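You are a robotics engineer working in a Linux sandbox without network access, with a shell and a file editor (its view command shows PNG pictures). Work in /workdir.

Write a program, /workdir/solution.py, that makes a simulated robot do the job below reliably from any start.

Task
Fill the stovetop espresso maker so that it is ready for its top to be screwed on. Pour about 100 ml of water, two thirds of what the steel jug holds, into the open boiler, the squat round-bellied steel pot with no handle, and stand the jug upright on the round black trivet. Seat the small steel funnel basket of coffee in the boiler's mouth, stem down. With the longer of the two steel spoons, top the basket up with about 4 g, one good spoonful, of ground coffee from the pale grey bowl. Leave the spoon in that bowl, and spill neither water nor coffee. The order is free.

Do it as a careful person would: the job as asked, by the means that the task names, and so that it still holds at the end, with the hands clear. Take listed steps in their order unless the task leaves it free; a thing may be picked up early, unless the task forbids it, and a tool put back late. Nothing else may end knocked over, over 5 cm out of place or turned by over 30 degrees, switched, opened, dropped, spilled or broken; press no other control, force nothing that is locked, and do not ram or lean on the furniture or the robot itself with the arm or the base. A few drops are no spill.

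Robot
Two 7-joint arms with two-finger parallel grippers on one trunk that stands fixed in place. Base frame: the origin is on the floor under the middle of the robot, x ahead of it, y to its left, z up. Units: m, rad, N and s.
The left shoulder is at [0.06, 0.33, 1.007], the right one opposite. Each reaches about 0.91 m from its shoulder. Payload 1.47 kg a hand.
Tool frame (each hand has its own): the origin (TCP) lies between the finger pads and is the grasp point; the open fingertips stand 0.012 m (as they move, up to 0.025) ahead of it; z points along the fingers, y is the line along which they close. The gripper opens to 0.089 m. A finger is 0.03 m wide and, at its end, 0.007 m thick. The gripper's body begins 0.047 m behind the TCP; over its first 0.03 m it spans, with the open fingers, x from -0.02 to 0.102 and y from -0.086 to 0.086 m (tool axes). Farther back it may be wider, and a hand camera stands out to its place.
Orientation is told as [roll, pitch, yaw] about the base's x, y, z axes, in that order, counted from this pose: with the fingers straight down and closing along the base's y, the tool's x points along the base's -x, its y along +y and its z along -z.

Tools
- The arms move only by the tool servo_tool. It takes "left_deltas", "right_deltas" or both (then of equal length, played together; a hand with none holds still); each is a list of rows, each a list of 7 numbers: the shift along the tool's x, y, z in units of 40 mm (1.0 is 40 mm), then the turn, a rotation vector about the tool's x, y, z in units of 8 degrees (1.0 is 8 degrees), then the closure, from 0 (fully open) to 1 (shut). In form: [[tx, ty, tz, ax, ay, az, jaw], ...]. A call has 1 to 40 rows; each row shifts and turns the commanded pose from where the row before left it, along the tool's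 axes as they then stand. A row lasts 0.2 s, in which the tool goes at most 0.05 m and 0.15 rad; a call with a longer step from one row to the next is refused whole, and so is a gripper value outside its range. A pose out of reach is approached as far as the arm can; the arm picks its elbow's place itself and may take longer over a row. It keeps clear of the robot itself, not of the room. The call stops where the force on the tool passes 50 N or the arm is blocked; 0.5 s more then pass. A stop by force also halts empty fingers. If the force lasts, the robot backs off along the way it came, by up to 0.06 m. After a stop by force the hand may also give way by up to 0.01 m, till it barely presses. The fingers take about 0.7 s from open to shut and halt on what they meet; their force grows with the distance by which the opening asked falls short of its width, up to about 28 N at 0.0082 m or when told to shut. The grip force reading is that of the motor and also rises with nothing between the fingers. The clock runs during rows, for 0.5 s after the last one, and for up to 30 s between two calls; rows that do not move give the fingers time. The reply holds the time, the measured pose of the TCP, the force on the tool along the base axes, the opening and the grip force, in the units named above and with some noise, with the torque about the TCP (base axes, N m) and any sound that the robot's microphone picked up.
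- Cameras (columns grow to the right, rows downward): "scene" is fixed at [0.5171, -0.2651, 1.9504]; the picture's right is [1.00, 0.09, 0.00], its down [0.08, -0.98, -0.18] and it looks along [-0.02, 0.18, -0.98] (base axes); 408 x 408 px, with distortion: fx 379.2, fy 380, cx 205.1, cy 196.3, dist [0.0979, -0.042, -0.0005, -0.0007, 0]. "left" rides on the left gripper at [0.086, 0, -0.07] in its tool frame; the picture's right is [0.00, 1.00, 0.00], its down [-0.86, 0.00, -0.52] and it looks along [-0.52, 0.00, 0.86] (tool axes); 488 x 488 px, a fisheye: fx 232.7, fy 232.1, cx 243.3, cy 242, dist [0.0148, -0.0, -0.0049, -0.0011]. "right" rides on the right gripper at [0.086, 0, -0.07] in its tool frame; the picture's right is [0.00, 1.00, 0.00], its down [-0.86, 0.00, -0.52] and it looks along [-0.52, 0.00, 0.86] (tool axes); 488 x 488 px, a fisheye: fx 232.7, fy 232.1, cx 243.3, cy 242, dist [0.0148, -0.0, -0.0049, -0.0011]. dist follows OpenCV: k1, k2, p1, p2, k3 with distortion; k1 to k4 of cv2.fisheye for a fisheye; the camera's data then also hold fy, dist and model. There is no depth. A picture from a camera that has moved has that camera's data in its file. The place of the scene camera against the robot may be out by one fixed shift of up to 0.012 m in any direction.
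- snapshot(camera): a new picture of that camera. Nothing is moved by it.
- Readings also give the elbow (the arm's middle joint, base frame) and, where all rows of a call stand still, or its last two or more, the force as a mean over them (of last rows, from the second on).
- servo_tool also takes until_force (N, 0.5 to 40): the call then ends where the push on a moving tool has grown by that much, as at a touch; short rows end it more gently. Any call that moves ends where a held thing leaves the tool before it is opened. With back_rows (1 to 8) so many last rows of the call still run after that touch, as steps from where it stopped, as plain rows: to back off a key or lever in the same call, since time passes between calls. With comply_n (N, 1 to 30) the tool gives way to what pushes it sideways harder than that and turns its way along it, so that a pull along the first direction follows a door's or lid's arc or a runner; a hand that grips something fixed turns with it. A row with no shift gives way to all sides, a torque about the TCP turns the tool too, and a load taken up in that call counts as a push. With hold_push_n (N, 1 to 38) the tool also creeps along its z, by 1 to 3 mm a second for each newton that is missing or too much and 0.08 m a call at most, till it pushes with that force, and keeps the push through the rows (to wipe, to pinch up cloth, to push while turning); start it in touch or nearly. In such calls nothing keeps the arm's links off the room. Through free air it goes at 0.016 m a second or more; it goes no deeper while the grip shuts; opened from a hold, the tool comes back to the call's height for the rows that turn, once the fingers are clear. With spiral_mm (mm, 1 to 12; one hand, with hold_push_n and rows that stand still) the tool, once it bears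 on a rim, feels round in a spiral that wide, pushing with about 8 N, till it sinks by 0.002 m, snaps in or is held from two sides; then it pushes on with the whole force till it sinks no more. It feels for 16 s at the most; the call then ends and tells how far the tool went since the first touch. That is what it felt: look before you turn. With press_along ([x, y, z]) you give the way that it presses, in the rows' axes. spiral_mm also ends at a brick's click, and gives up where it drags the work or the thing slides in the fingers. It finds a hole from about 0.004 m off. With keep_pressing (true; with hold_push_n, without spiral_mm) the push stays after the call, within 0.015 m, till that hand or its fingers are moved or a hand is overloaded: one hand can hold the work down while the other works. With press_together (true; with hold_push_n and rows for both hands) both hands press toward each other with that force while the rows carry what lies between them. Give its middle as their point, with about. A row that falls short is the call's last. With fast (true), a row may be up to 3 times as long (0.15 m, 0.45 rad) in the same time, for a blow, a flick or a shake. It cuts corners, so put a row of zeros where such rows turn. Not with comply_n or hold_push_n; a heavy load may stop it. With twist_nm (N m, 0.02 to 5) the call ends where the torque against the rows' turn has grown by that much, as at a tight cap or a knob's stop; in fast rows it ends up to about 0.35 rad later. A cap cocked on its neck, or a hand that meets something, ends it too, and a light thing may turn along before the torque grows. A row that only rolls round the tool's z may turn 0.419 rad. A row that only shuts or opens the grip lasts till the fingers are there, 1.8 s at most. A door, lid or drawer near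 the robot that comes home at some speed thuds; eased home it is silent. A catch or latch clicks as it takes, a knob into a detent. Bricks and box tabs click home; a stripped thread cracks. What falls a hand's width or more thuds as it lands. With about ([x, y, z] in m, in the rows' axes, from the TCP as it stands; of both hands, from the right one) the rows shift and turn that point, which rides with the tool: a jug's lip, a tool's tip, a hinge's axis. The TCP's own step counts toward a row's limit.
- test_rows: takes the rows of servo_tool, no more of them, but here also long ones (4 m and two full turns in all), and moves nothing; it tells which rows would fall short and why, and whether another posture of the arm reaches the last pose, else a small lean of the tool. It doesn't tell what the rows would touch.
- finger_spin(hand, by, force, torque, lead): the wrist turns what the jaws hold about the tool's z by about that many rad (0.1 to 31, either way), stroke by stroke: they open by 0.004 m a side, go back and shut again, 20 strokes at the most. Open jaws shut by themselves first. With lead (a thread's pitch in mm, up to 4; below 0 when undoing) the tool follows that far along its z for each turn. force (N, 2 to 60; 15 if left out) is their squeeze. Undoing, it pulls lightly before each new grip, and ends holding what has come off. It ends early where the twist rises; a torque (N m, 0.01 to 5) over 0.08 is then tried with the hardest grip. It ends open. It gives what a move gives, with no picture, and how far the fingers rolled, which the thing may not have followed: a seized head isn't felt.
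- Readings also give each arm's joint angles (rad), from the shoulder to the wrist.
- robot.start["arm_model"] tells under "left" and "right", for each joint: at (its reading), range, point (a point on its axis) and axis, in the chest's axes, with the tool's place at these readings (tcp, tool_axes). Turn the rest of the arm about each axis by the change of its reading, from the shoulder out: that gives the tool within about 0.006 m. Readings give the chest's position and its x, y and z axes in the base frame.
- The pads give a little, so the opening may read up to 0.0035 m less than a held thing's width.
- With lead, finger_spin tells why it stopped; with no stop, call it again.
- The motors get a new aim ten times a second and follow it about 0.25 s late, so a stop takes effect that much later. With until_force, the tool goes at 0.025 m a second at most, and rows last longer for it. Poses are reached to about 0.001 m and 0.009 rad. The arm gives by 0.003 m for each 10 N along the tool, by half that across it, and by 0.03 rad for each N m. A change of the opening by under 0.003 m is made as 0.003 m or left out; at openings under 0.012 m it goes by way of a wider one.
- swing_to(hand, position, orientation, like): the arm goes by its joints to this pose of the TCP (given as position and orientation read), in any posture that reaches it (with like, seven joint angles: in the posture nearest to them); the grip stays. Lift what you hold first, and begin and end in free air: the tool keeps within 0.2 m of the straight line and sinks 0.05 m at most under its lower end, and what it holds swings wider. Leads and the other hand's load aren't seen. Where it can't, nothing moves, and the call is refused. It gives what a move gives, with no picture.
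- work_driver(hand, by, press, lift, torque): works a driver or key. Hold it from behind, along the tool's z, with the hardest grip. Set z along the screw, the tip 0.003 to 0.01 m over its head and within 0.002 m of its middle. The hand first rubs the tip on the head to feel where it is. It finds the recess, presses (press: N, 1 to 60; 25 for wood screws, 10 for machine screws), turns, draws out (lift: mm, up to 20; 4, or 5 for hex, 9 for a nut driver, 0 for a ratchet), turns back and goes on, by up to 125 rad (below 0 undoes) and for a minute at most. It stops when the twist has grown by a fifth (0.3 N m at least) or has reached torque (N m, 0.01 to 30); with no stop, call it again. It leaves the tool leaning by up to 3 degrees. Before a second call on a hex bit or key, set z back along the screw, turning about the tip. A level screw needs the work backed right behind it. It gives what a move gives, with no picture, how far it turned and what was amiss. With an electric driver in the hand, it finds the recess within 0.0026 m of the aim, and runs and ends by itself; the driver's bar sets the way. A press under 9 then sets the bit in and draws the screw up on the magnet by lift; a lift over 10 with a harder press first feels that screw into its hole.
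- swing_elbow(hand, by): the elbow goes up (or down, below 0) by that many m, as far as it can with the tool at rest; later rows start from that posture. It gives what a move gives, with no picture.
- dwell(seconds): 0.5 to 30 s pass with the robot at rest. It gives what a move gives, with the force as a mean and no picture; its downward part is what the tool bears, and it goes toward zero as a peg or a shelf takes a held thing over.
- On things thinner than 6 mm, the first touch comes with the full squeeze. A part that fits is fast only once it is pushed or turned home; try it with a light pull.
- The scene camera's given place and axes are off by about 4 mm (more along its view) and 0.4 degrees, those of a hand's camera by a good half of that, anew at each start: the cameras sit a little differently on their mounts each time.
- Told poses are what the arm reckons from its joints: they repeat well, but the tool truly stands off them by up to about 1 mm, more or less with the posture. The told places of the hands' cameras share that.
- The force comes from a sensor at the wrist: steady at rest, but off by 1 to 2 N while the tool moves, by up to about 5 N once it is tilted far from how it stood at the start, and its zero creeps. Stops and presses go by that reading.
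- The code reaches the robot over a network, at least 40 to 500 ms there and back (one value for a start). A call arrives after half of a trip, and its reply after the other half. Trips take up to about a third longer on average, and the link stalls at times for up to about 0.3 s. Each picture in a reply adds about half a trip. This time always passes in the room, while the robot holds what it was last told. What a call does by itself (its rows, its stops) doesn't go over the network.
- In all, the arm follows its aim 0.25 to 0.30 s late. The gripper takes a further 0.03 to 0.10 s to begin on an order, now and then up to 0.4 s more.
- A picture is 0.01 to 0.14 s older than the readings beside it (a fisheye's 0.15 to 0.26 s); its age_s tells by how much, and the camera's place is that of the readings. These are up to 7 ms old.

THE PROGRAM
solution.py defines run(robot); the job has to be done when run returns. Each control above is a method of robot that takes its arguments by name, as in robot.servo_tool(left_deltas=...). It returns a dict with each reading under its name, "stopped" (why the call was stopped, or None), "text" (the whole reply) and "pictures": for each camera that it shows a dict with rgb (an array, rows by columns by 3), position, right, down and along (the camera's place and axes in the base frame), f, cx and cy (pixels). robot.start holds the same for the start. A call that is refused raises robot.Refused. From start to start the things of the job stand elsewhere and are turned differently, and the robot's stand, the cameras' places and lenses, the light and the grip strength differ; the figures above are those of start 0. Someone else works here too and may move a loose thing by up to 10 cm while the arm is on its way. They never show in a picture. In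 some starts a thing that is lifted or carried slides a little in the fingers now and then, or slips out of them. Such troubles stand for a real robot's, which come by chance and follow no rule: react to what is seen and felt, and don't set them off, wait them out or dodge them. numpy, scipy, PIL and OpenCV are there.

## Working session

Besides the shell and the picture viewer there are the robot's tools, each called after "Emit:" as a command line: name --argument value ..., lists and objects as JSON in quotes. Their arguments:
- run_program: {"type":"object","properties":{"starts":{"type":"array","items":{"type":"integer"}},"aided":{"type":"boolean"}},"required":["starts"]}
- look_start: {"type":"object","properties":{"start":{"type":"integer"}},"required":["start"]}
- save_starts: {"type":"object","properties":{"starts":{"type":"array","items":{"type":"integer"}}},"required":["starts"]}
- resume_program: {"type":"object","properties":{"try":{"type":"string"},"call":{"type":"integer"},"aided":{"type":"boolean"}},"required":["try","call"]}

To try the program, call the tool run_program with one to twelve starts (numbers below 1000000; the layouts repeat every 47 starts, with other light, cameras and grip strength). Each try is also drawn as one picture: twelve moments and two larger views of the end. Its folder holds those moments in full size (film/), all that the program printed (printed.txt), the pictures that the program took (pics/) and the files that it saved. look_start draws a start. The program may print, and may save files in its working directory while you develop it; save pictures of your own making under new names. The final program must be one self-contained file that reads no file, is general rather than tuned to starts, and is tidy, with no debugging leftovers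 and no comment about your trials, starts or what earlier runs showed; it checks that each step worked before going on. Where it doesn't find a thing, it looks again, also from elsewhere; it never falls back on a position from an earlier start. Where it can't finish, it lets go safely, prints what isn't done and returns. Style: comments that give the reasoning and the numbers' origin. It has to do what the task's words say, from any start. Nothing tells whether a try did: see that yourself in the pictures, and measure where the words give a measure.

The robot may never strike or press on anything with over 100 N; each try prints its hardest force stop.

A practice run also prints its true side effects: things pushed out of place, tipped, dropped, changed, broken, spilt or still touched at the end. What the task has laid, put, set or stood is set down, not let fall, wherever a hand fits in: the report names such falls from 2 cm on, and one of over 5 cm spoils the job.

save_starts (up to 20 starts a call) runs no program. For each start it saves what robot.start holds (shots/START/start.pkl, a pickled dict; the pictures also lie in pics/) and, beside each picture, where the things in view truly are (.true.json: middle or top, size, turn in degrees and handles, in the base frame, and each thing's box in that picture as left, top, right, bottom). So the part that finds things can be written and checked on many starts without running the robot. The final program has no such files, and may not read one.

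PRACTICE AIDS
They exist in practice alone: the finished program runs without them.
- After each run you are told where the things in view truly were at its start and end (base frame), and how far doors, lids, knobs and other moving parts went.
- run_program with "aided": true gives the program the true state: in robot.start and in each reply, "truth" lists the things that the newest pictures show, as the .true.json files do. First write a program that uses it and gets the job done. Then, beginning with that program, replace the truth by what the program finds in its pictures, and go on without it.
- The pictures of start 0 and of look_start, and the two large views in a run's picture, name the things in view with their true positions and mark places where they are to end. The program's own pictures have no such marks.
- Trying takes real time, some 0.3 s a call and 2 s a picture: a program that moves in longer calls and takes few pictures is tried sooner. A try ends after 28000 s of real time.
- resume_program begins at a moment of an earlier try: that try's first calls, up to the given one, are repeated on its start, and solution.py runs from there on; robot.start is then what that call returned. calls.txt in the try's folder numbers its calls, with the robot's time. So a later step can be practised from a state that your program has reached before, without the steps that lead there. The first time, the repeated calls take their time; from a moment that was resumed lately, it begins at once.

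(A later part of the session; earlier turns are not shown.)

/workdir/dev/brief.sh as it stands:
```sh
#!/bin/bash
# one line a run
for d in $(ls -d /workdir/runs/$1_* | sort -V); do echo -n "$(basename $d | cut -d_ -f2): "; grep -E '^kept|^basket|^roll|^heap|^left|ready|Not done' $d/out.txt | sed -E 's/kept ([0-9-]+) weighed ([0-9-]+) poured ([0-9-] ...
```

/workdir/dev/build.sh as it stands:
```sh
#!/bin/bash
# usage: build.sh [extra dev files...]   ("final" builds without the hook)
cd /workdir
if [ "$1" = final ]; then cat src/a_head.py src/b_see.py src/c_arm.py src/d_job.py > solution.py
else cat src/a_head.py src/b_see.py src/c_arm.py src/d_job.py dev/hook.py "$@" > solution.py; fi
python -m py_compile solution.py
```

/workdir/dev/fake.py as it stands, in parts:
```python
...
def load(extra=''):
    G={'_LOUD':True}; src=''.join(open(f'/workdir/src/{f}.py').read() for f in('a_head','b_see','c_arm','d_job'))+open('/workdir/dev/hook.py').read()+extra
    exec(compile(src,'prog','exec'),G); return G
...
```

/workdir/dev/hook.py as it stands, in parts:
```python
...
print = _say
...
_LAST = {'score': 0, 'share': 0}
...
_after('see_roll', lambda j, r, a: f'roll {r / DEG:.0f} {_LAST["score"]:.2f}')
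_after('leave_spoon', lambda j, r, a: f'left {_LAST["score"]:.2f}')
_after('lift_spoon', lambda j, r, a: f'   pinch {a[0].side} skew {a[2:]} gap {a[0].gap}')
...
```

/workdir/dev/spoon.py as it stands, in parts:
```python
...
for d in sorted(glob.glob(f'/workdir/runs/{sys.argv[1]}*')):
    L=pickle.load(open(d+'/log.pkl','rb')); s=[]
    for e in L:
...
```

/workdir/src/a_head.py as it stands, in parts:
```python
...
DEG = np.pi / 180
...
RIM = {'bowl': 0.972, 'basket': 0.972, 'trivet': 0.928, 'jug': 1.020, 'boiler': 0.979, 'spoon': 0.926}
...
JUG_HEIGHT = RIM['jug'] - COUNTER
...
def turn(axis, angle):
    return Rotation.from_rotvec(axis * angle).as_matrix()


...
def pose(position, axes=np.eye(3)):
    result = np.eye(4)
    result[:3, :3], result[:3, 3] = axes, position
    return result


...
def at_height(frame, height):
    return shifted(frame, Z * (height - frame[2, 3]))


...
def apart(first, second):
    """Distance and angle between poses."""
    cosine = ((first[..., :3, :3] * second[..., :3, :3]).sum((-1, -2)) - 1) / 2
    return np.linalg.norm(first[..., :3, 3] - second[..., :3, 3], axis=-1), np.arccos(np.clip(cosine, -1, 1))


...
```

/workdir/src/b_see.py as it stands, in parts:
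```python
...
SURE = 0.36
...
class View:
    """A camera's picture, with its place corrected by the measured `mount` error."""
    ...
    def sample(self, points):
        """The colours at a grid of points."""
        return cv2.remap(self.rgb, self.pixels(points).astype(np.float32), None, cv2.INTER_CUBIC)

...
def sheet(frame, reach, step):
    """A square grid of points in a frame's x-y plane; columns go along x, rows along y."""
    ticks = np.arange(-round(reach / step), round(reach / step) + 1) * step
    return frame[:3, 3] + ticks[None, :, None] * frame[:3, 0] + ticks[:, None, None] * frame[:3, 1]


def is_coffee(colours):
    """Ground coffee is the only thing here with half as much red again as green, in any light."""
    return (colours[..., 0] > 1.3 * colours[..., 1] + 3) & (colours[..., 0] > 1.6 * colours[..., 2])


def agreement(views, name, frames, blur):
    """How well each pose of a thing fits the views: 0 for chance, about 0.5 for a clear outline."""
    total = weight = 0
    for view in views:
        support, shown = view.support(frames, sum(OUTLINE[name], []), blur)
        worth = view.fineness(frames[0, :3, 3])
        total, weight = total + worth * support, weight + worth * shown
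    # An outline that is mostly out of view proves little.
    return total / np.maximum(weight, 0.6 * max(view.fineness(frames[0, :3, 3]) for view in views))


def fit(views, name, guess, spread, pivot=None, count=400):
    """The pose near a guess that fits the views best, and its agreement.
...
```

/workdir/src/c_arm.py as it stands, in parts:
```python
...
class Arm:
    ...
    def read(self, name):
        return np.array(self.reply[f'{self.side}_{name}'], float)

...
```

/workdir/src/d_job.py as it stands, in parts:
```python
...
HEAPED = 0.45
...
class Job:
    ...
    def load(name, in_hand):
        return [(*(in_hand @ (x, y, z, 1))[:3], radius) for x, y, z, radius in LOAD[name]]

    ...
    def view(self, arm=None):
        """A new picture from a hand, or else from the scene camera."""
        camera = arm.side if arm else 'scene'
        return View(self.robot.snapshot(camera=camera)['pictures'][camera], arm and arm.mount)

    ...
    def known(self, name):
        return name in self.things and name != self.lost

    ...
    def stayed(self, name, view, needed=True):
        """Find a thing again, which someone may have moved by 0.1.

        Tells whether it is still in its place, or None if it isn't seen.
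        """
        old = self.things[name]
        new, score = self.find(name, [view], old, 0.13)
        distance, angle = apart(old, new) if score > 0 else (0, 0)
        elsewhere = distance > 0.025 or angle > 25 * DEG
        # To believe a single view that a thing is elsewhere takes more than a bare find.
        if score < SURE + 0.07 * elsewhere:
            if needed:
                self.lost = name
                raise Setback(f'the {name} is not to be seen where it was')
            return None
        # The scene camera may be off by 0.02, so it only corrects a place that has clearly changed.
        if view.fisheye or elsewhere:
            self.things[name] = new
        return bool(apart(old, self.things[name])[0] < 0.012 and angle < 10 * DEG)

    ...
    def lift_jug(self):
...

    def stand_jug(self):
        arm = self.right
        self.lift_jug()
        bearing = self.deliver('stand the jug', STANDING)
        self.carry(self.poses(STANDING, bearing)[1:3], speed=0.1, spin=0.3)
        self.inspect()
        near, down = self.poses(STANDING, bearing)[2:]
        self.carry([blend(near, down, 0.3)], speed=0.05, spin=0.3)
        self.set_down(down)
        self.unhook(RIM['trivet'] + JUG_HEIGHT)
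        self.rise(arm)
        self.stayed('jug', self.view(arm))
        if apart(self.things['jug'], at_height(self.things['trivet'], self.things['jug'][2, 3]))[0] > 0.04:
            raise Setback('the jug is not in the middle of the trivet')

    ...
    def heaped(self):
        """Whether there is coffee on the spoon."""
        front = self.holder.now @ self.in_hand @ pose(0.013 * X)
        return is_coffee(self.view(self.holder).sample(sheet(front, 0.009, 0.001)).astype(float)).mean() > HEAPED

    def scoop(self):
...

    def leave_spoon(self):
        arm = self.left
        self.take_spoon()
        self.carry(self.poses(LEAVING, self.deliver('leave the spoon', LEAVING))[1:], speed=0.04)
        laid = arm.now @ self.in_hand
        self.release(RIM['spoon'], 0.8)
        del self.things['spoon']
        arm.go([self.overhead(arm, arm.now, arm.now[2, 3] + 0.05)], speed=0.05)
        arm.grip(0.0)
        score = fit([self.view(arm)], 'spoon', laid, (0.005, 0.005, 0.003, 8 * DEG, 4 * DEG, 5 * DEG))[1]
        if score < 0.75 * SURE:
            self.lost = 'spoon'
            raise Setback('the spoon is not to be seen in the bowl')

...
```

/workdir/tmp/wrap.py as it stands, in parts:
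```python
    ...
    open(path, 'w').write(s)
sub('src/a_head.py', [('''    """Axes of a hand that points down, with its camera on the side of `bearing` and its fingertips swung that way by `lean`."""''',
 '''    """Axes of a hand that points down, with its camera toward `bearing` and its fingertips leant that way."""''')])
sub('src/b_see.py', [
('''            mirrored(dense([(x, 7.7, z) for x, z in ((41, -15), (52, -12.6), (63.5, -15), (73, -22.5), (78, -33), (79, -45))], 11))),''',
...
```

```bash
cd /workdir; dev/brief.sh 071
```

```text
start112: k52w150p98 b27.1(0.67) b0.3(0.53) r15(0.46) r9(0.40) h0.00 h1.00 h0.00 L0.40 OK 
      1 Setback: the left hand fell short.
start113: k50w150p100 b24.5(0.65) b0.3(0.51) r3(0.47) h0.00 h1.00 h0.00 L0.40 OK 
start121: k53w150p97 b26.4(0.64) b0.7(0.62) r-2(0.44) h0.00 h1.00 h0.00 L0.49 OK 
      1    [177 t=319.7] stopped: stopped in row 5 (left hand): the held thing left the tool; the commanded pose is now the measured one
      1 Setback: the left hand was stopped: stopped in row 5 (left hand): the held thing left the tool; the commanded pose is now the meas
      1    [218] refused swing_to: it found no way there; nothing moved
start122: k51w150p99 b24.2(0.70) b0.8(0.52) r-1(0.51) h0.00 h1.00 h0.00 L0.43 OK 
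      1 Setback: the left hand fell short.
start123: k51w150p99 b23.4(0.66) b0.2(0.48) r0(0.49) h0.00 h1.00 h0.00 L0.29 OK 
      1    [199] refused swing_to: it found no way there; nothing moved
      1    [200] refused swing_to: it found no way there; nothing moved
      1    [201] refused swing_to: it found no way there; nothing moved
start124: k51w150p99 b19.5(0.72) b0.9(0.48) r5(0.43) h0.00 h1.00 h0.00 L0.37 OK 
start125: k51w150p99 b25.2(0.61) b0.5(0.40) r-7(0.41) h0.00 h0.93 h0.00 L0.36 OK 
      1 Setback: the jug is not to be seen where it was.
start126: k51w150p99 b0.8(0.52) r-1(0.41) h0.00 h1.00 h0.00 L0.43 OK 
start127: k48w150p102 b24.5(0.71) b0.7(0.50) r7(0.40) h0.00 h1.00 h0.00 L0.32 OK 
start128: k48w150p102 b27.2(0.70) b19.2(0.70) b0.7(0.50) r-13(0.46) r-6(0.44) h0.00 h0.99 h0.00 L0.38 OK 
start129: k50w150p100 b27.6(0.71) b0.9(0.52) r10(0.45) h0.00 h1.00 h0.00 L0.46 OK 
start130: k50w150p100 b25.8(0.64) b0.5(0.57) r2(0.47) h0.00 r3(0.48) h0.00 h1.00 h0.00 L0.39 OK 
      1    [251 t=423.6] stopped: stopped in row 6 (left hand): the held thing left the tool; the commanded pose is now the measured one
      1 Setback: the left hand was stopped: stopped in row 6 (left hand): the held thing left the tool; the commanded pose is now the meas
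```

```bash
cd /workdir; for s in 112 122 125; do echo "== $s"; grep -B9 -A12 '^Setback' runs/071_start$s/out.txt | cut -c1-160; done; echo == 130; grep -B6 -A12 '^Setback' runs/071_start130/out.txt | cut -c1-160
```

```text
== 112
[205 t=360] move_spoon (63s real)
   plan take the spoon: cost 0.78 q [-0.3  0.4  0.   1.1  0.6  2.1 -2.1] -> [-0.3  0.7  0.   1.2  0.6  1.7 -2.3]
  find 210 take_spoon/lift_spoon/approach spoon err -1.3,0.9 -1.3d moved 4.2 (0.57)
  find 212 take_spoon/lift_spoon/approach spoon err -0.8,0.9 -1.2d moved 0.5 (0.57)
  find 214 take_spoon/lift_spoon/approach spoon err -0.7,1.0 -0.4d moved 0.1 (0.55)
[222 t=391] lift_spoon (62s real)
   pinch left skew () gap 0.0072
roll 15 0.46
   plan put the spoon back: cost 0.59 q [-0.3  0.7  0.1  1.2  0.5  1.8 -2.3] -> [-0.3  1.   0.1  0.7  0.5  2.1 -2. ]
Setback: the left hand fell short.
  find 253 recover/survey/tour bowl err 0.2,-0.3 (0.73)
  find 253 recover/survey/tour trivet err -1.9,2.1 (0.46)
  find 253 recover/survey/tour jug err 0.0,0.6 2.2d (0.52)
  find 253 recover/survey/tour boiler err -0.6,-1.3 (0.73)
  find 253 recover/survey/tour spoon err -1.7,0.7 -0.9d (0.44)
[253 t=437] survey (71s real)
[253 t=437] recover (79s real)
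   plan take the spoon: cost 1.11 q [-0.4  0.5  0.1  1.1  0.7  2.2 -2.1] -> [-0.4  0.8  0.   1.1  0.6  1.9 -2.3]
  find 258 take_spoon/lift_spoon/approach spoon err -0.8,0.9 -1.4d moved 0.9 (0.55)
  find 260 take_spoon/lift_spoon/approach spoon err -0.5,1.1 -0.9d moved 0.3 (0.55)
  find 262 take_spoon/lift_spoon/approach spoon err 1.5,2.6 -1.0d moved 2.5 (0.54)
[270 t=472] lift_spoon (62s real)
== 122
   plan take the basket: cost 0.88 q [ 0.6  0.1  0.1  1.9 -1.2  1.9  2.1] -> [ 0.5  0.3 -0.   2.2 -1.2  1.6  2.5]
  find 129 lodge_basket/lift_basket/approach basket err 0.5,0.2 moved 1.0 (0.76)
  find 131 lodge_basket/lift_basket/approach basket err 0.5,-0.2 moved 0.4 (0.75)
  find 133 lodge_basket/lift_basket/approach basket err 0.2,-0.9 moved 0.8 (0.72)
  inspect 141 lodge_basket/deliver/inspect basket (0.69) change 0.7mm 0.4d gap 0.0595 err [-0.1 -0.  -0.8] tilt 0.3/0
   plan bring the basket: cost 0.13 q [ 0.4  0.3  0.2  2.2 -1.2  1.7  2.5] -> [ 0.8  0.3  0.6  2.  -1.2  1.8  2.4]
  inspect 145 lodge_basket/deliver/inspect basket (0.73) change 0.4mm 0.1d gap 0.0595 err [-0.2  0.3 -0.9] tilt 0.3/0
  find 145 lodge_basket/deliver/inspect boiler err -0.2,0.2 moved 0.6 (0.59)
  inspect 147 seat_basket/lodge_basket/inspect basket (0.73) change 1.1mm 0.1d gap 0.0595 err [-0.  -0.4 -0.3] tilt 0.3/0
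Setback: the left hand fell short.
  find 174 recover/survey/tour bowl err 1.6,1.8 (0.72)
  find 174 recover/survey/tour trivet err -0.7,3.1 (0.46)
  find 174 recover/survey/tour jug err 0.4,-0.7 2.2d (0.55)
  find 174 recover/survey/tour boiler err 1.4,0.0 (0.31)
  find 174 recover/survey/tour spoon err 2.0,0.9 -0.3d (0.58)
  find 196 recover/survey/tour boiler err -2.5,0.6 (0.33)
  find 218 recover/survey/tour boiler err -2.5,0.6 (0.33)
[218 t=356] survey (172s real)
[218 t=356] recover (176s real)
   plan look at the basket: cost 0.09 q [ 1.1 -0.1  0.   1.8 -0.4  1.5  1.7] -> [ 1.2 -0.   0.1  1.9 -0.4  1.4  1.9]
basket 0.70 24.2 [0.3832 0.0069 0.9942]
   plan straighten the basket: cost 0.26 q [ 0.5  0.4  0.5  1.1 -0.3  2.1 -0.3] -> [ 0.3 -0.   0.5  2.   0.   1.2 -0.5]
== 125
[108 t=173] pour (643s real)
kept 51 weighed 150 poured 99
[108 t=173] lift_jug (0s real)
  inspect 109 stand_jug/deliver/inspect jug (0.50) change 1.6mm 1.6d gap 0.0828 err [-0.5  1.  -0. ] tilt 8.0/8
   plan stand the jug: cost 0.36 q [-0.   0.6  0.4  1.5  1.   2.2 -2.1] -> [-0.4  0.8 -0.   1.3  1.2  1.9 -2.2]
  inspect 113 stand_jug/deliver/inspect jug (0.49) change 4.6mm 6.3d gap 0.0812 err [ 1.   0.  -1.8] tilt 8.2/9
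  find 114 _run_module_as_main/stand_jug/deliver trivet err -12.0,-3.7 moved 12.5 (0.66)
  inspect 116 _run_module_as_main/stand_jug/inspect jug (0.55) change 0.3mm 2.4d gap 0.0812 err [0.1 1.6 0.2] tilt 1.8/2
  find 126 _run_module_as_main/stand_jug jug err -0.1,-1.1 49.1d moved 15.9 (0.39)
Setback: the jug is not to be seen where it was.
  find 148 recover/survey/tour bowl err 1.0,0.4 (0.70)
  find 148 recover/survey/tour basket NONE (0.00)
  find 148 recover/survey/tour trivet err -1.3,3.8 (0.50)
  find 148 recover/survey/tour jug err -1.3,3.1 1.4d (0.44)
  find 148 recover/survey/tour boiler err -1.1,1.9 (0.56)
  find 148 recover/survey/tour spoon err 0.0,1.4 -0.3d (0.58)
  find 170 recover/survey/tour basket err -0.7,2.1 (0.75)
[170 t=258] survey (96s real)
[170 t=258] recover (96s real)
   plan take the jug: cost 0.74 q [-0.4  0.6 -0.3  1.3  1.4  2.1 -2. ] -> [-0.2  0.7 -0.3  1.6  1.4  1.9 -2.3]
  find 173 stand_jug/lift_jug/approach jug err 1.5,1.9 0.9d moved 3.1 (0.52)
  find 175 stand_jug/lift_jug/approach jug err 0.9,1.9 0.7d moved 0.6 (0.56)
== 130
   pinch left skew () gap 0.0073
roll 2 0.47
heap 0.00
  inspect 249 scoop/deliver/inspect spoon (0.47) change 0.0mm 0.0d gap 0.0073 err [-0.7  1.1 -2.5] tilt 2.1/2
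   plan scoop: cost 1.23 q [ 1.   0.8 -0.2  1.2 -0.9  0.9  1.6] -> [ 0.9  0.4 -0.7  1.8 -1.   0.6  1.6]
   [251 t=423.6] stopped: stopped in row 6 (left hand): the held thing left the tool; the commanded pose is now the measured one
Setback: the left hand was stopped: stopped in row 6 (left hand): the held thing left the tool; the commanded pose is now the measured one.
  find 273 recover/survey/tour bowl err 2.6,-0.5 (0.73)
  find 273 recover/survey/tour trivet err -0.3,1.0 (0.52)
  find 273 recover/survey/tour jug err 0.7,-0.5 0.2d (0.46)
  find 273 recover/survey/tour boiler err 0.5,-2.3 (0.73)
  find 273 recover/survey/tour spoon err 0.1,0.1 -0.3d (0.50)
  find 273 recover/survey/tour spoon err 21.3,5.2 -2.0d (0.29)
[273 t=450] survey (75s real)
[273 t=450] recover (83s real)
   plan take the spoon: cost 0.98 q [ 0.5  0.6  0.7  1.2 -1.3  1.4  1.6] -> [ 0.6  0.9  0.6  1.2 -1.5  1.3  1.8]
  find 278 take_spoon/lift_spoon/approach spoon err -0.9,-1.5 -0.2d moved 1.9 (0.61)
  find 280 take_spoon/lift_spoon/approach spoon err -1.1,-1.8 -0.2d moved 0.3 (0.59)
  find 282 take_spoon/lift_spoon/approach spoon err -2.0,-2.8 -0.1d moved 1.3 (0.57)
```

```bash
cd /workdir; cat > tmp/lv.py <<'E'
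import pickle,glob,sys,numpy as np,cv2
exec(open('src/a_head.py').read()+open('src/b_see.py').read())
ims=[]
for d in sorted(glob.glob('runs/071_*'))+sorted(glob.glob('runs/069_*')):
    L=pickle.load(open(d+'/log.pkl','rb'))
    e=[e for e in L if e['tag'].endswith('leave_spoon')][-1]
    t=e['truth']['spoon']
    ims.append(cv2.resize(np.ascontiguousarray(e['pic']['rgb'][60:400,74:414]),(340,340)))
    cv2.putText(ims[-1],d[-3:],(5,20),0,0.7,(255,255,0),2)
    print(d,t['centre'],t['tilt'],t['yaw'])
cv2.imwrite('tmp/lv.png',np.vstack([np.hstack(ims[i:i+4]) for i in (0,4,8)])[...,::-1])
E
python tmp/lv.py | head -12
```

```text
runs/071_start112 [0.719, 0.278, 0.968] 15 -57.0
runs/071_start113 [0.697, 0.264, 0.968] 14 -60.0
runs/071_start121 [0.675, 0.231, 0.968] 14 74.0
runs/071_start122 [0.634, 0.191, 0.968] 13 46.0
runs/071_start123 [0.744, 0.22, 0.968] 16 -72.0
runs/071_start124 [0.669, 0.337, 0.968] 14 -60.0
runs/071_start125 [0.566, 0.132, 0.968] 16 19.0
runs/071_start126 [0.671, 0.242, 0.968] 15 -61.0
runs/071_start127 [0.682, 0.335, 0.968] 15 -45.0
runs/071_start128 [0.67, 0.2, 0.968] 17 -92.0
runs/071_start129 [0.74, 0.205, 0.968] 13 -56.0
runs/071_start130 [0.749, 0.187, 0.968] 16 55.0
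```

View /workdir/tmp/lv.png

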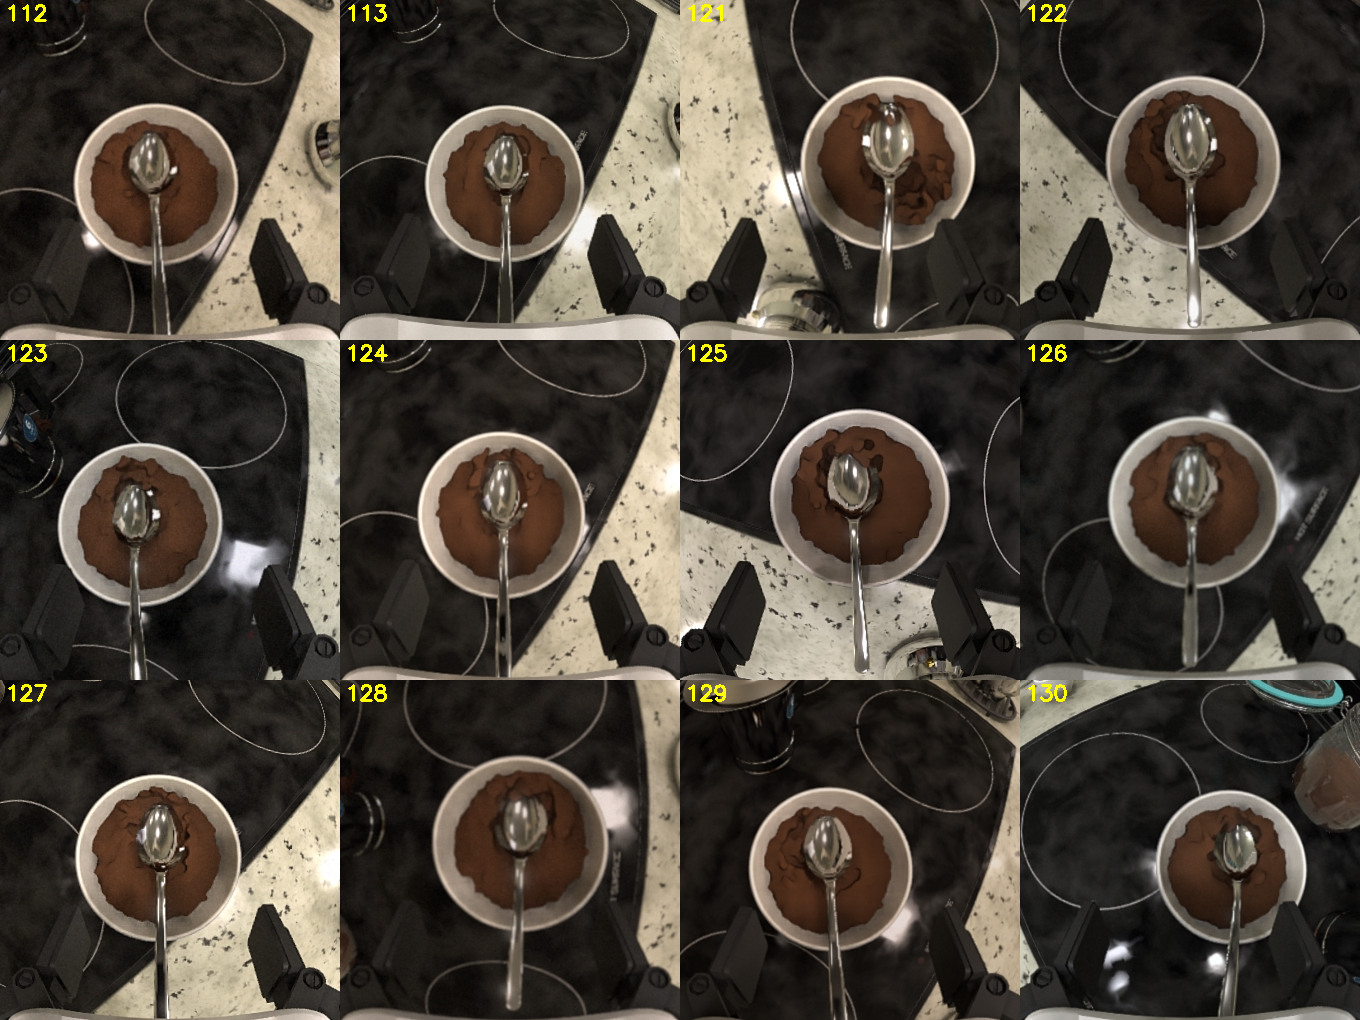

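```bash
cd /workdir; cat > tmp/lv2.py <<'E'
import pickle,glob,sys,numpy as np,cv2
exec(open('src/a_head.py').read()+open('src/b_see.py').read())
rng=np.random.default_rng(0); out=[]
for d in sorted(glob.glob('runs/06[3679]_*'))+sorted(glob.glob('runs/071_*')):
    try: L=pickle.load(open(d+'/log.pkl','rb'))
    except Exception: continue
    es=[e for e in L if e['tag'].endswith('leave_spoon')]
    if not es: continue
    e=es[-1]; t=e['truth']['spoon']; v=View(e['pic'])
    R=turn(Z,t['yaw']*DEG)@turn(Y,14*DEG); F=pose(np.array(t['centre'])+R@(0.065,0,0.005),R)
    share=lambda F:is_coffee(v.sample(sheet(F,0.009,0.001)).astype(float)).mean()
    pos=[share(F@pose(np.r_[rng.normal(size=2)*0.003,0])) for _ in range(30)]
    neg=min(share(F@pose((-0.025,s*0.03,0))) for s in (1,-1))
    out.append((share(F),max(pos),share(F@pose(0.013*X)),neg))
print(np.round(out,2).T)
E
python tmp/lv2.py
```

```text
[[0.   0.   0.   0.   0.   0.   0.   0.01 0.   0.   0.   0.   0.   0.11
  0.   0.13 0.   0.   0.01 0.   0.   0.   0.03 0.   0.   0.01 0.01 0.
  0.   0.   0.   0.   0.   0.   0.   0.   0.   0.   0.   0.01 0.   0.
  0.   0.   0.   0.02 0.  ]
 [0.07 0.06 0.   0.05 0.23 0.15 0.18 0.22 0.24 0.   0.17 0.   0.19 0.37
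  0.15 0.28 0.02 0.38 0.05 0.   0.   0.12 0.33 0.02 0.22 0.22 0.13 0.
  0.09 0.27 0.07 0.   0.16 0.06 0.11 0.16 0.06 0.09 0.01 0.12 0.13 0.13
  0.01 0.23 0.04 0.02 0.02]
 [0.11 0.   0.   0.   0.46 0.   0.   0.13 0.19 0.01 0.08 0.   0.02 0.8
  0.   0.23 0.   0.04 0.01 0.   0.   0.   0.06 0.02 0.07 0.5  0.19 0.
  0.05 0.02 0.   0.   0.04 0.01 0.04 0.   0.   0.23 0.   0.04 0.03 0.24
  0.   0.07 0.23 0.   0.13]
 [1.   1.   1.   0.99 1.   1.   1.   1.   1.   1.   1.   1.   1.   1.
  1.   1.   1.   1.   1.   1.   0.99 1.   1.   1.   1.   1.   1.   1.
  1.   1.   0.98 1.   1.   1.   1.   1.   1.   1.   1.   1.   1.   1.
  1.   1.   1.   1.   1.  ]]
```

```bash
cd /workdir; cat > tmp/ed.py <<'E'
def sub(path, pairs):
    s = open(path).read()
    for a, b in pairs:
        assert s.count(a) == 1, a
        s = s.replace(a, b)
    open(path, 'w').write(s)
sub('src/d_job.py', [
('''            return None
        # The scene camera may be off''', '''            return None
        if self.lost == name:
            self.lost = None
        # The scene camera may be off'''),
('''    def stand_jug(self):
        arm = self.right
        self.lift_jug()
''', '''    def jug_stands(self):
        """Whether the jug was last seen on the trivet, with all of its base well inside the edge."""
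        middle = at_height(self.things['trivet'], RIM['trivet'] + JUG_HEIGHT)
        return self.known('jug') and apart(self.things['jug'], middle)[0] < 0.04

    def stand_jug(self):
        arm = self.right
        if self.jug_stands():
            return
        self.lift_jug()
'''),
('''        if apart(self.things['jug'], at_height(self.things['trivet'], self.things['jug'][2, 3]))[0] > 0.04:
''', '''        if not self.jug_stands():
'''),
('''        """Whether there is coffee on the spoon."""
        front = self.holder.now @ self.in_hand @ pose(0.013 * X)
        return is_coffee(self.view(self.holder).sample(sheet(front, 0.009, 0.001)).astype(float)).mean() > HEAPED
''', '''        """Whether there is coffee on the spoon."""
        return coffee_share(self.view(self.holder), self.holder.now @ self.in_hand @ pose(0.013 * X)) > HEAPED
'''),
('''        score = fit([self.view(arm)], 'spoon', laid, (0.005, 0.005, 0.003, 8 * DEG, 4 * DEG, 5 * DEG))[1]
        if score < 0.75 * SURE:
''', '''        view = self.view(arm)
        # Had the spoon tipped out, there would be bare coffee where its head was laid.
        if not self.stayed('bowl', view) or coffee_share(view, laid) > 0.7:
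'''),
])
sub('src/b_see.py', [('''def agreement(views, name, frames, blur):''', '''def coffee_share(view, frame):
    """How much of a patch round a frame, half as wide as the spoon's head, shows coffee."""
    return is_coffee(view.sample(sheet(frame, 0.009, 0.001)).astype(float)).mean()


def agreement(views, name, frames, blur):''')])
sub('dev/hook.py', [('''f'left {_LAST["score"]:.2f}')''', '''f'left {_LAST["share"]:.2f}')''')])
E
python tmp/ed.py; dev/build.sh; cat dev/fakehook.py; export OMP_NUM_THREADS=1; timeout 550 python -W ignore dev/fake.py 3 21 31 2>&1 | tail -20
```

```text
_tb0 = Arm.choose
_STAT = []
def _tb1(self, purpose, plans):
    r = _tb0(self, purpose, plans)
    _STAT.append((purpose, r.cost, np.abs(r.angles[:, 5]).min(), np.abs(r.angles[:, 1]).min(), np.abs(r.angles[:, 2]).max(), len(r.angles)))
    return r
Arm.choose = _tb1
3  robot 424s pics 56 cpu 9s turns 0 moves 1 ["KeyError: 'upturned spoon'", 'Setback: the spoon is not to be seen in the bowl.'] []
21  robot 420s pics 55 cpu 8s turns 1 moves 1 ["KeyError: 'upturned spoon'", 'Setback: the spoon is not to be seen in the bowl.'] []
31  robot 427s pics 56 cpu 11s turns 0 moves 1 ["KeyError: 'upturned spoon'", 'Setback: the spoon is not to be seen in the bowl.'] []
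```

```bash
cd /workdir; cat dev/fake.py | cut -c1-200
```

```text
"""kinematic stand-in for the robot, to test the planning offline"""
import sys,pickle,json,copy,io,contextlib,time,numpy as np
from scipy.spatial.transform import Rotation as Rot
def load(extra=''):
    G={'_LOUD':True}; src=''.join(open(f'/workdir/src/{f}.py').read() for f in('a_head','b_see','c_arm','d_job'))+open('/workdir/dev/hook.py').read()+extra
    exec(compile(src,'prog','exec'),G); return G
def truths(s):
    T={}
    for c in('scene','left','right'):
        for t in json.load(open(f'/workdir/shots/{s}/pics/000_{c}.true.json'))['things']: T.setdefault(t['name'],t)
    return T
class Refused(Exception): pass
class Fake:
    fake=True; Refused=Refused
    def __init__(s,G,n,rng=None):
        s.G=G; s.rng=rng or np.random.default_rng(n); s.start=pickle.load(open(f'/workdir/shots/{n}/start.pkl','rb')); s.T=truths(n); s.t=0
        G['_TRUTH'].clear(); G['_TRUTH'].update(s.T)
        s.obj={k:G['_true'](k) for k in G['_NAMES']}
        if rng is not None:
            for tries in range(100):
                k=rng.choice(list(s.obj)); P=s.obj[k].copy(); P[:3,3]+=rng.uniform(.04,.1)*G['heading'](rng.uniform(0,7))
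                if k in('jug','spoon'): P[:3,:3]=G['turn'](G['Z'],rng.uniform(0,7))
                if P[0,3]>0.3 and all(np.linalg.norm(P[:2,3]+o*P[:2,0]-Q[:2,3]-o2*Q[:2,0])>r+r2+0.03 for j,Q in s.obj.items() if j!=k for o,r,_ in G['BULK'][k] for o2,r2,_ in G['BULK'][j]):
                    s.obj[k]=P; s.moved=k; break
        s.arm={h:G['Arm'](s,h) for h in('left','right')}; s.q={h:s.arm[h].rest.copy() for h in s.arm}; s.gap={h:0.0888 for h in s.arm}; s.held={}; s.water=150; s.scooped=False; s.log=[]; s.cmd={h:s.po
    def pose(s,h): return s.arm[h].chain(s.q[h][None])[0][0]
    def reply(s,stopped=None):
        r=dict(stopped=stopped,time=round(s.t,1),text='')
        for h in s.arm:
            P=s.pose(h); r[h+'_position']=P[:3,3]; r[h+'_orientation']=Rot.from_matrix(P[:3,:3]@np.diag([-1,1,-1])).as_euler('xyz'); r[h+'_joint angles']=s.q[h].copy(); r[h+'_finger_gap']=s.gap[h]
            f=0
            if h in s.held:
                k,rel=s.held[h]; s.obj[k]=P@rel
                if k=='jug':
                    tilt=np.degrees(np.arccos(np.clip(s.obj[k][2,2],-1,1))); s.water=min(s.water,np.interp(tilt,s.G['TILTS'],s.G['KEPT_ML'])); f=-(2.21+s.water*0.00981)
                if k=='basket': f=-0.55
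                if k=='spoon' and s.obj[k][2,3]<0.96 and np.linalg.norm(s.obj[k][:2,3]-s.obj['bowl'][:2,3])<0.04: s.scooped=True
                if abs(P[2,3]+0.0015-getattr(s,'floor',0))<0.0005: f+=3.3
            r[h+'_mean force']=r[h+'_contact_force']=[0,0,f]
        return r
    def servo_tool(s,until_force=None,**kw):
        h='left' if 'left_deltas' in kw else 'right'; A=s.arm[h]; stopped=None; s.rest=False
        rows=kw[h+'_deltas']; assert 1<=len(rows)<=40
        for row in rows:
            assert np.linalg.norm(row[:3])*0.04<=0.05 and np.linalg.norm(row[3:6])*np.radians(8)<=0.15,row
            C=s.cmd[h]@s.G['pose'](np.array(row[:3])*0.04,Rot.from_rotvec(np.array(row[3:6])*np.radians(8)).as_matrix()); s.t+=0.2
            if until_force:
                k,rel=s.held.get(h,[None,None]); low=min((C@(x,0,0.025,1))[2] for x in(-.015,.015))
                if k=='jug': floor=C[2,3]-(C@rel)[2,3]+(1.038 if np.linalg.norm(C[:2,3]-s.obj['trivet'][:2,3])<.08 else 1.02)
                elif k=='basket': floor=0.9975 if C[2,2]>-0.5 else 0.99
                else: floor=C[2,3]-low+0.912
                if C[2,3]<floor: C[2,3]=floor; stopped='as much as was asked'; s.floor=floor
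            s.cmd[h]=C; s.q[h]=np.clip(A.follow(s.q[h][None],C[None],4)[0],A.low,A.high)
            g=0.0888*(1-row[6])
            if h in s.held:
                if g>s.gap[h]:
                    s.reply(); k=s.held.pop(h)[0]; s.gap[h]=g
                    if k=='basket' and np.linalg.norm(s.obj[k][:2,3]-s.obj['boiler'][:2,3])<0.02:
                        t=np.radians(s.rng.uniform(18,27)) if C[2,2]>-0.5 else 0; b=s.rng.uniform(0,7); G=s.G
                        s.obj[k]=G['pose'](np.r_[s.obj['boiler'][:2,3],0.981]+np.sin(t)*(0.034*G['Z']+0.013*G['heading'](b)),G['turn'](G['Z'],b)@G['turn'](G['Y'],t))
            else:
                s.gap[h]=g
                for k,w,off in(('jug',0.08,0),('basket',0.0665 if C[2,2]<-0.5 else 0.0596,0),('spoon',0.007,-0.06)):
                    if g<w and np.linalg.norm((s.obj[k]@(off,0,0,1))[:3]-C[:3,3])<(0.06 if k=='jug' else 0.04): 
                        if k=='spoon': s.obj[k]=min((s.G['skewed'](s.obj[k],a) for a in range(-40,41)),key=lambda P:abs(P[:3,0]@C[:3,1]))
                        s.held[h]=(k,np.linalg.solve(C,s.obj[k])); s.gap[h]=w; break
            s.reply()
            if stopped: break
        s.t+=0.9
        return s.reply(stopped)
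    def swing_to(s,hand,position,orientation,like):
        s.t+=1+abs(np.array(like)-s.q[hand]).max()/0.75; s.q[hand]=np.array(like); s.cmd[hand]=s.pose(hand); return s.reply()
    def test_rows(s,**kw):
        rows=np.array(list(kw.values())[0]); assert len(rows)<=40 and np.linalg.norm(rows[:,:3],axis=1).sum()*0.04<4 and np.linalg.norm(rows[:,3:6],axis=1).sum()*8<720
        return {'every row is in reach':True,'text':''}
    def dwell(s,seconds): s.t+=seconds+0.5; return s.reply()
    def snapshot(s,camera): s.t+=0.5; s.pics=getattr(s,'pics',0)+1; return dict(pictures=s.start['pictures'])
def trial(G,n,rng=None,verbose=False):
    F=Fake(G,n,rng); G['_LOG'].clear(); G['_OUT'].clear()
    def locate(views,name,guess,reach,free,trust):
        P=F.obj[name].copy()
        return G['pose']((*P[:2,3],guess[2,3]),G['turn'](G['Z'],G['bearing_of'](P[:,0])) if name in('jug','spoon') else np.eye(3)),0.5
    def fit(views,name,guess,*a,**k):
        if name=='spoon' and F.held:
            h=next(iter(F.held)); N=G['NECK']; rel=F.held[h][1]@N@G['pose']((0,0,0),G['turn'](G['X'],np.radians(F.rng.choice([-14,-9,-9,0,9,9,14]))))@np.linalg.inv(N)
            F.held[h]=('spoon',rel); F.reply()
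        return (guess if name=='basket' and F.held else F.obj[name].copy()),0.5
    G['locate']=locate; G['fit']=fit; G['mount_error']=lambda p: np.zeros(6); G['_LOUD']=False; G['has_its_colours']=lambda *a: True
    G['Job'].heaped=lambda self: F.scooped and not self.tipped
    for f in G.get('_FAKE',[]): f(F)
    with contextlib.redirect_stdout(io.StringIO()): G['run'](F)
    out='\n'.join(G['_OUT'])
    if verbose: print('\n'.join(l for l in out.split('\n') if not l.startswith(('  find','  inspect'))))
    return F,out
if __name__=='__main__':
    G=load(open('/workdir/dev/fakehook.py').read() if __import__('os').path.exists('/workdir/dev/fakehook.py') else '')
    a=sys.argv[1:]; seed=None
    if a and a[0].startswith('seed'): seed=int(a.pop(0)[4:])
    ids=[int(x) for x in a] or [i for i in range(40) if i!=11]
    for n in ids:
        t=time.time(); F,out=trial(G,n,None if seed is None else np.random.default_rng(seed*100+n),verbose=len(ids)==1)
        bad=sorted({l for l in out.split('\n') if 'Setback' in l and 'raise' not in l or 'Error' in l or 'not done' in l.lower() or 'again' in l})
        costs=[l.split('plan ')[1].split(' q ')[0] for l in out.split('\n') if '   plan ' in l and float(l.split('cost ')[1].split()[0])>2.2]
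        print(n,getattr(F,'moved',''),f'robot {F.t:.0f}s pics {F.pics} cpu {time.time()-t:.0f}s turns {out.count("] turn_jug")} moves {out.count("] move_spoon")}',bad,costs,flush=True)
```

```bash
cd /workdir; sed -i "s/G\['has_its_colours'\]=lambda \*a: True/G['has_its_colours']=lambda *a: True; G['coffee_share']=lambda *a: 0/" dev/fake.py; export OMP_NUM_THREADS=1; timeout 550 python -W ignore dev/fake.py 3 21 31 2>&1 | tail -20; dev/build.sh
```

```text
3  robot 403s pics 50 cpu 9s turns 0 moves 1 [] []
21  robot 403s pics 49 cpu 8s turns 1 moves 1 [] []
31  robot 405s pics 50 cpu 11s turns 0 moves 1 [] []
```

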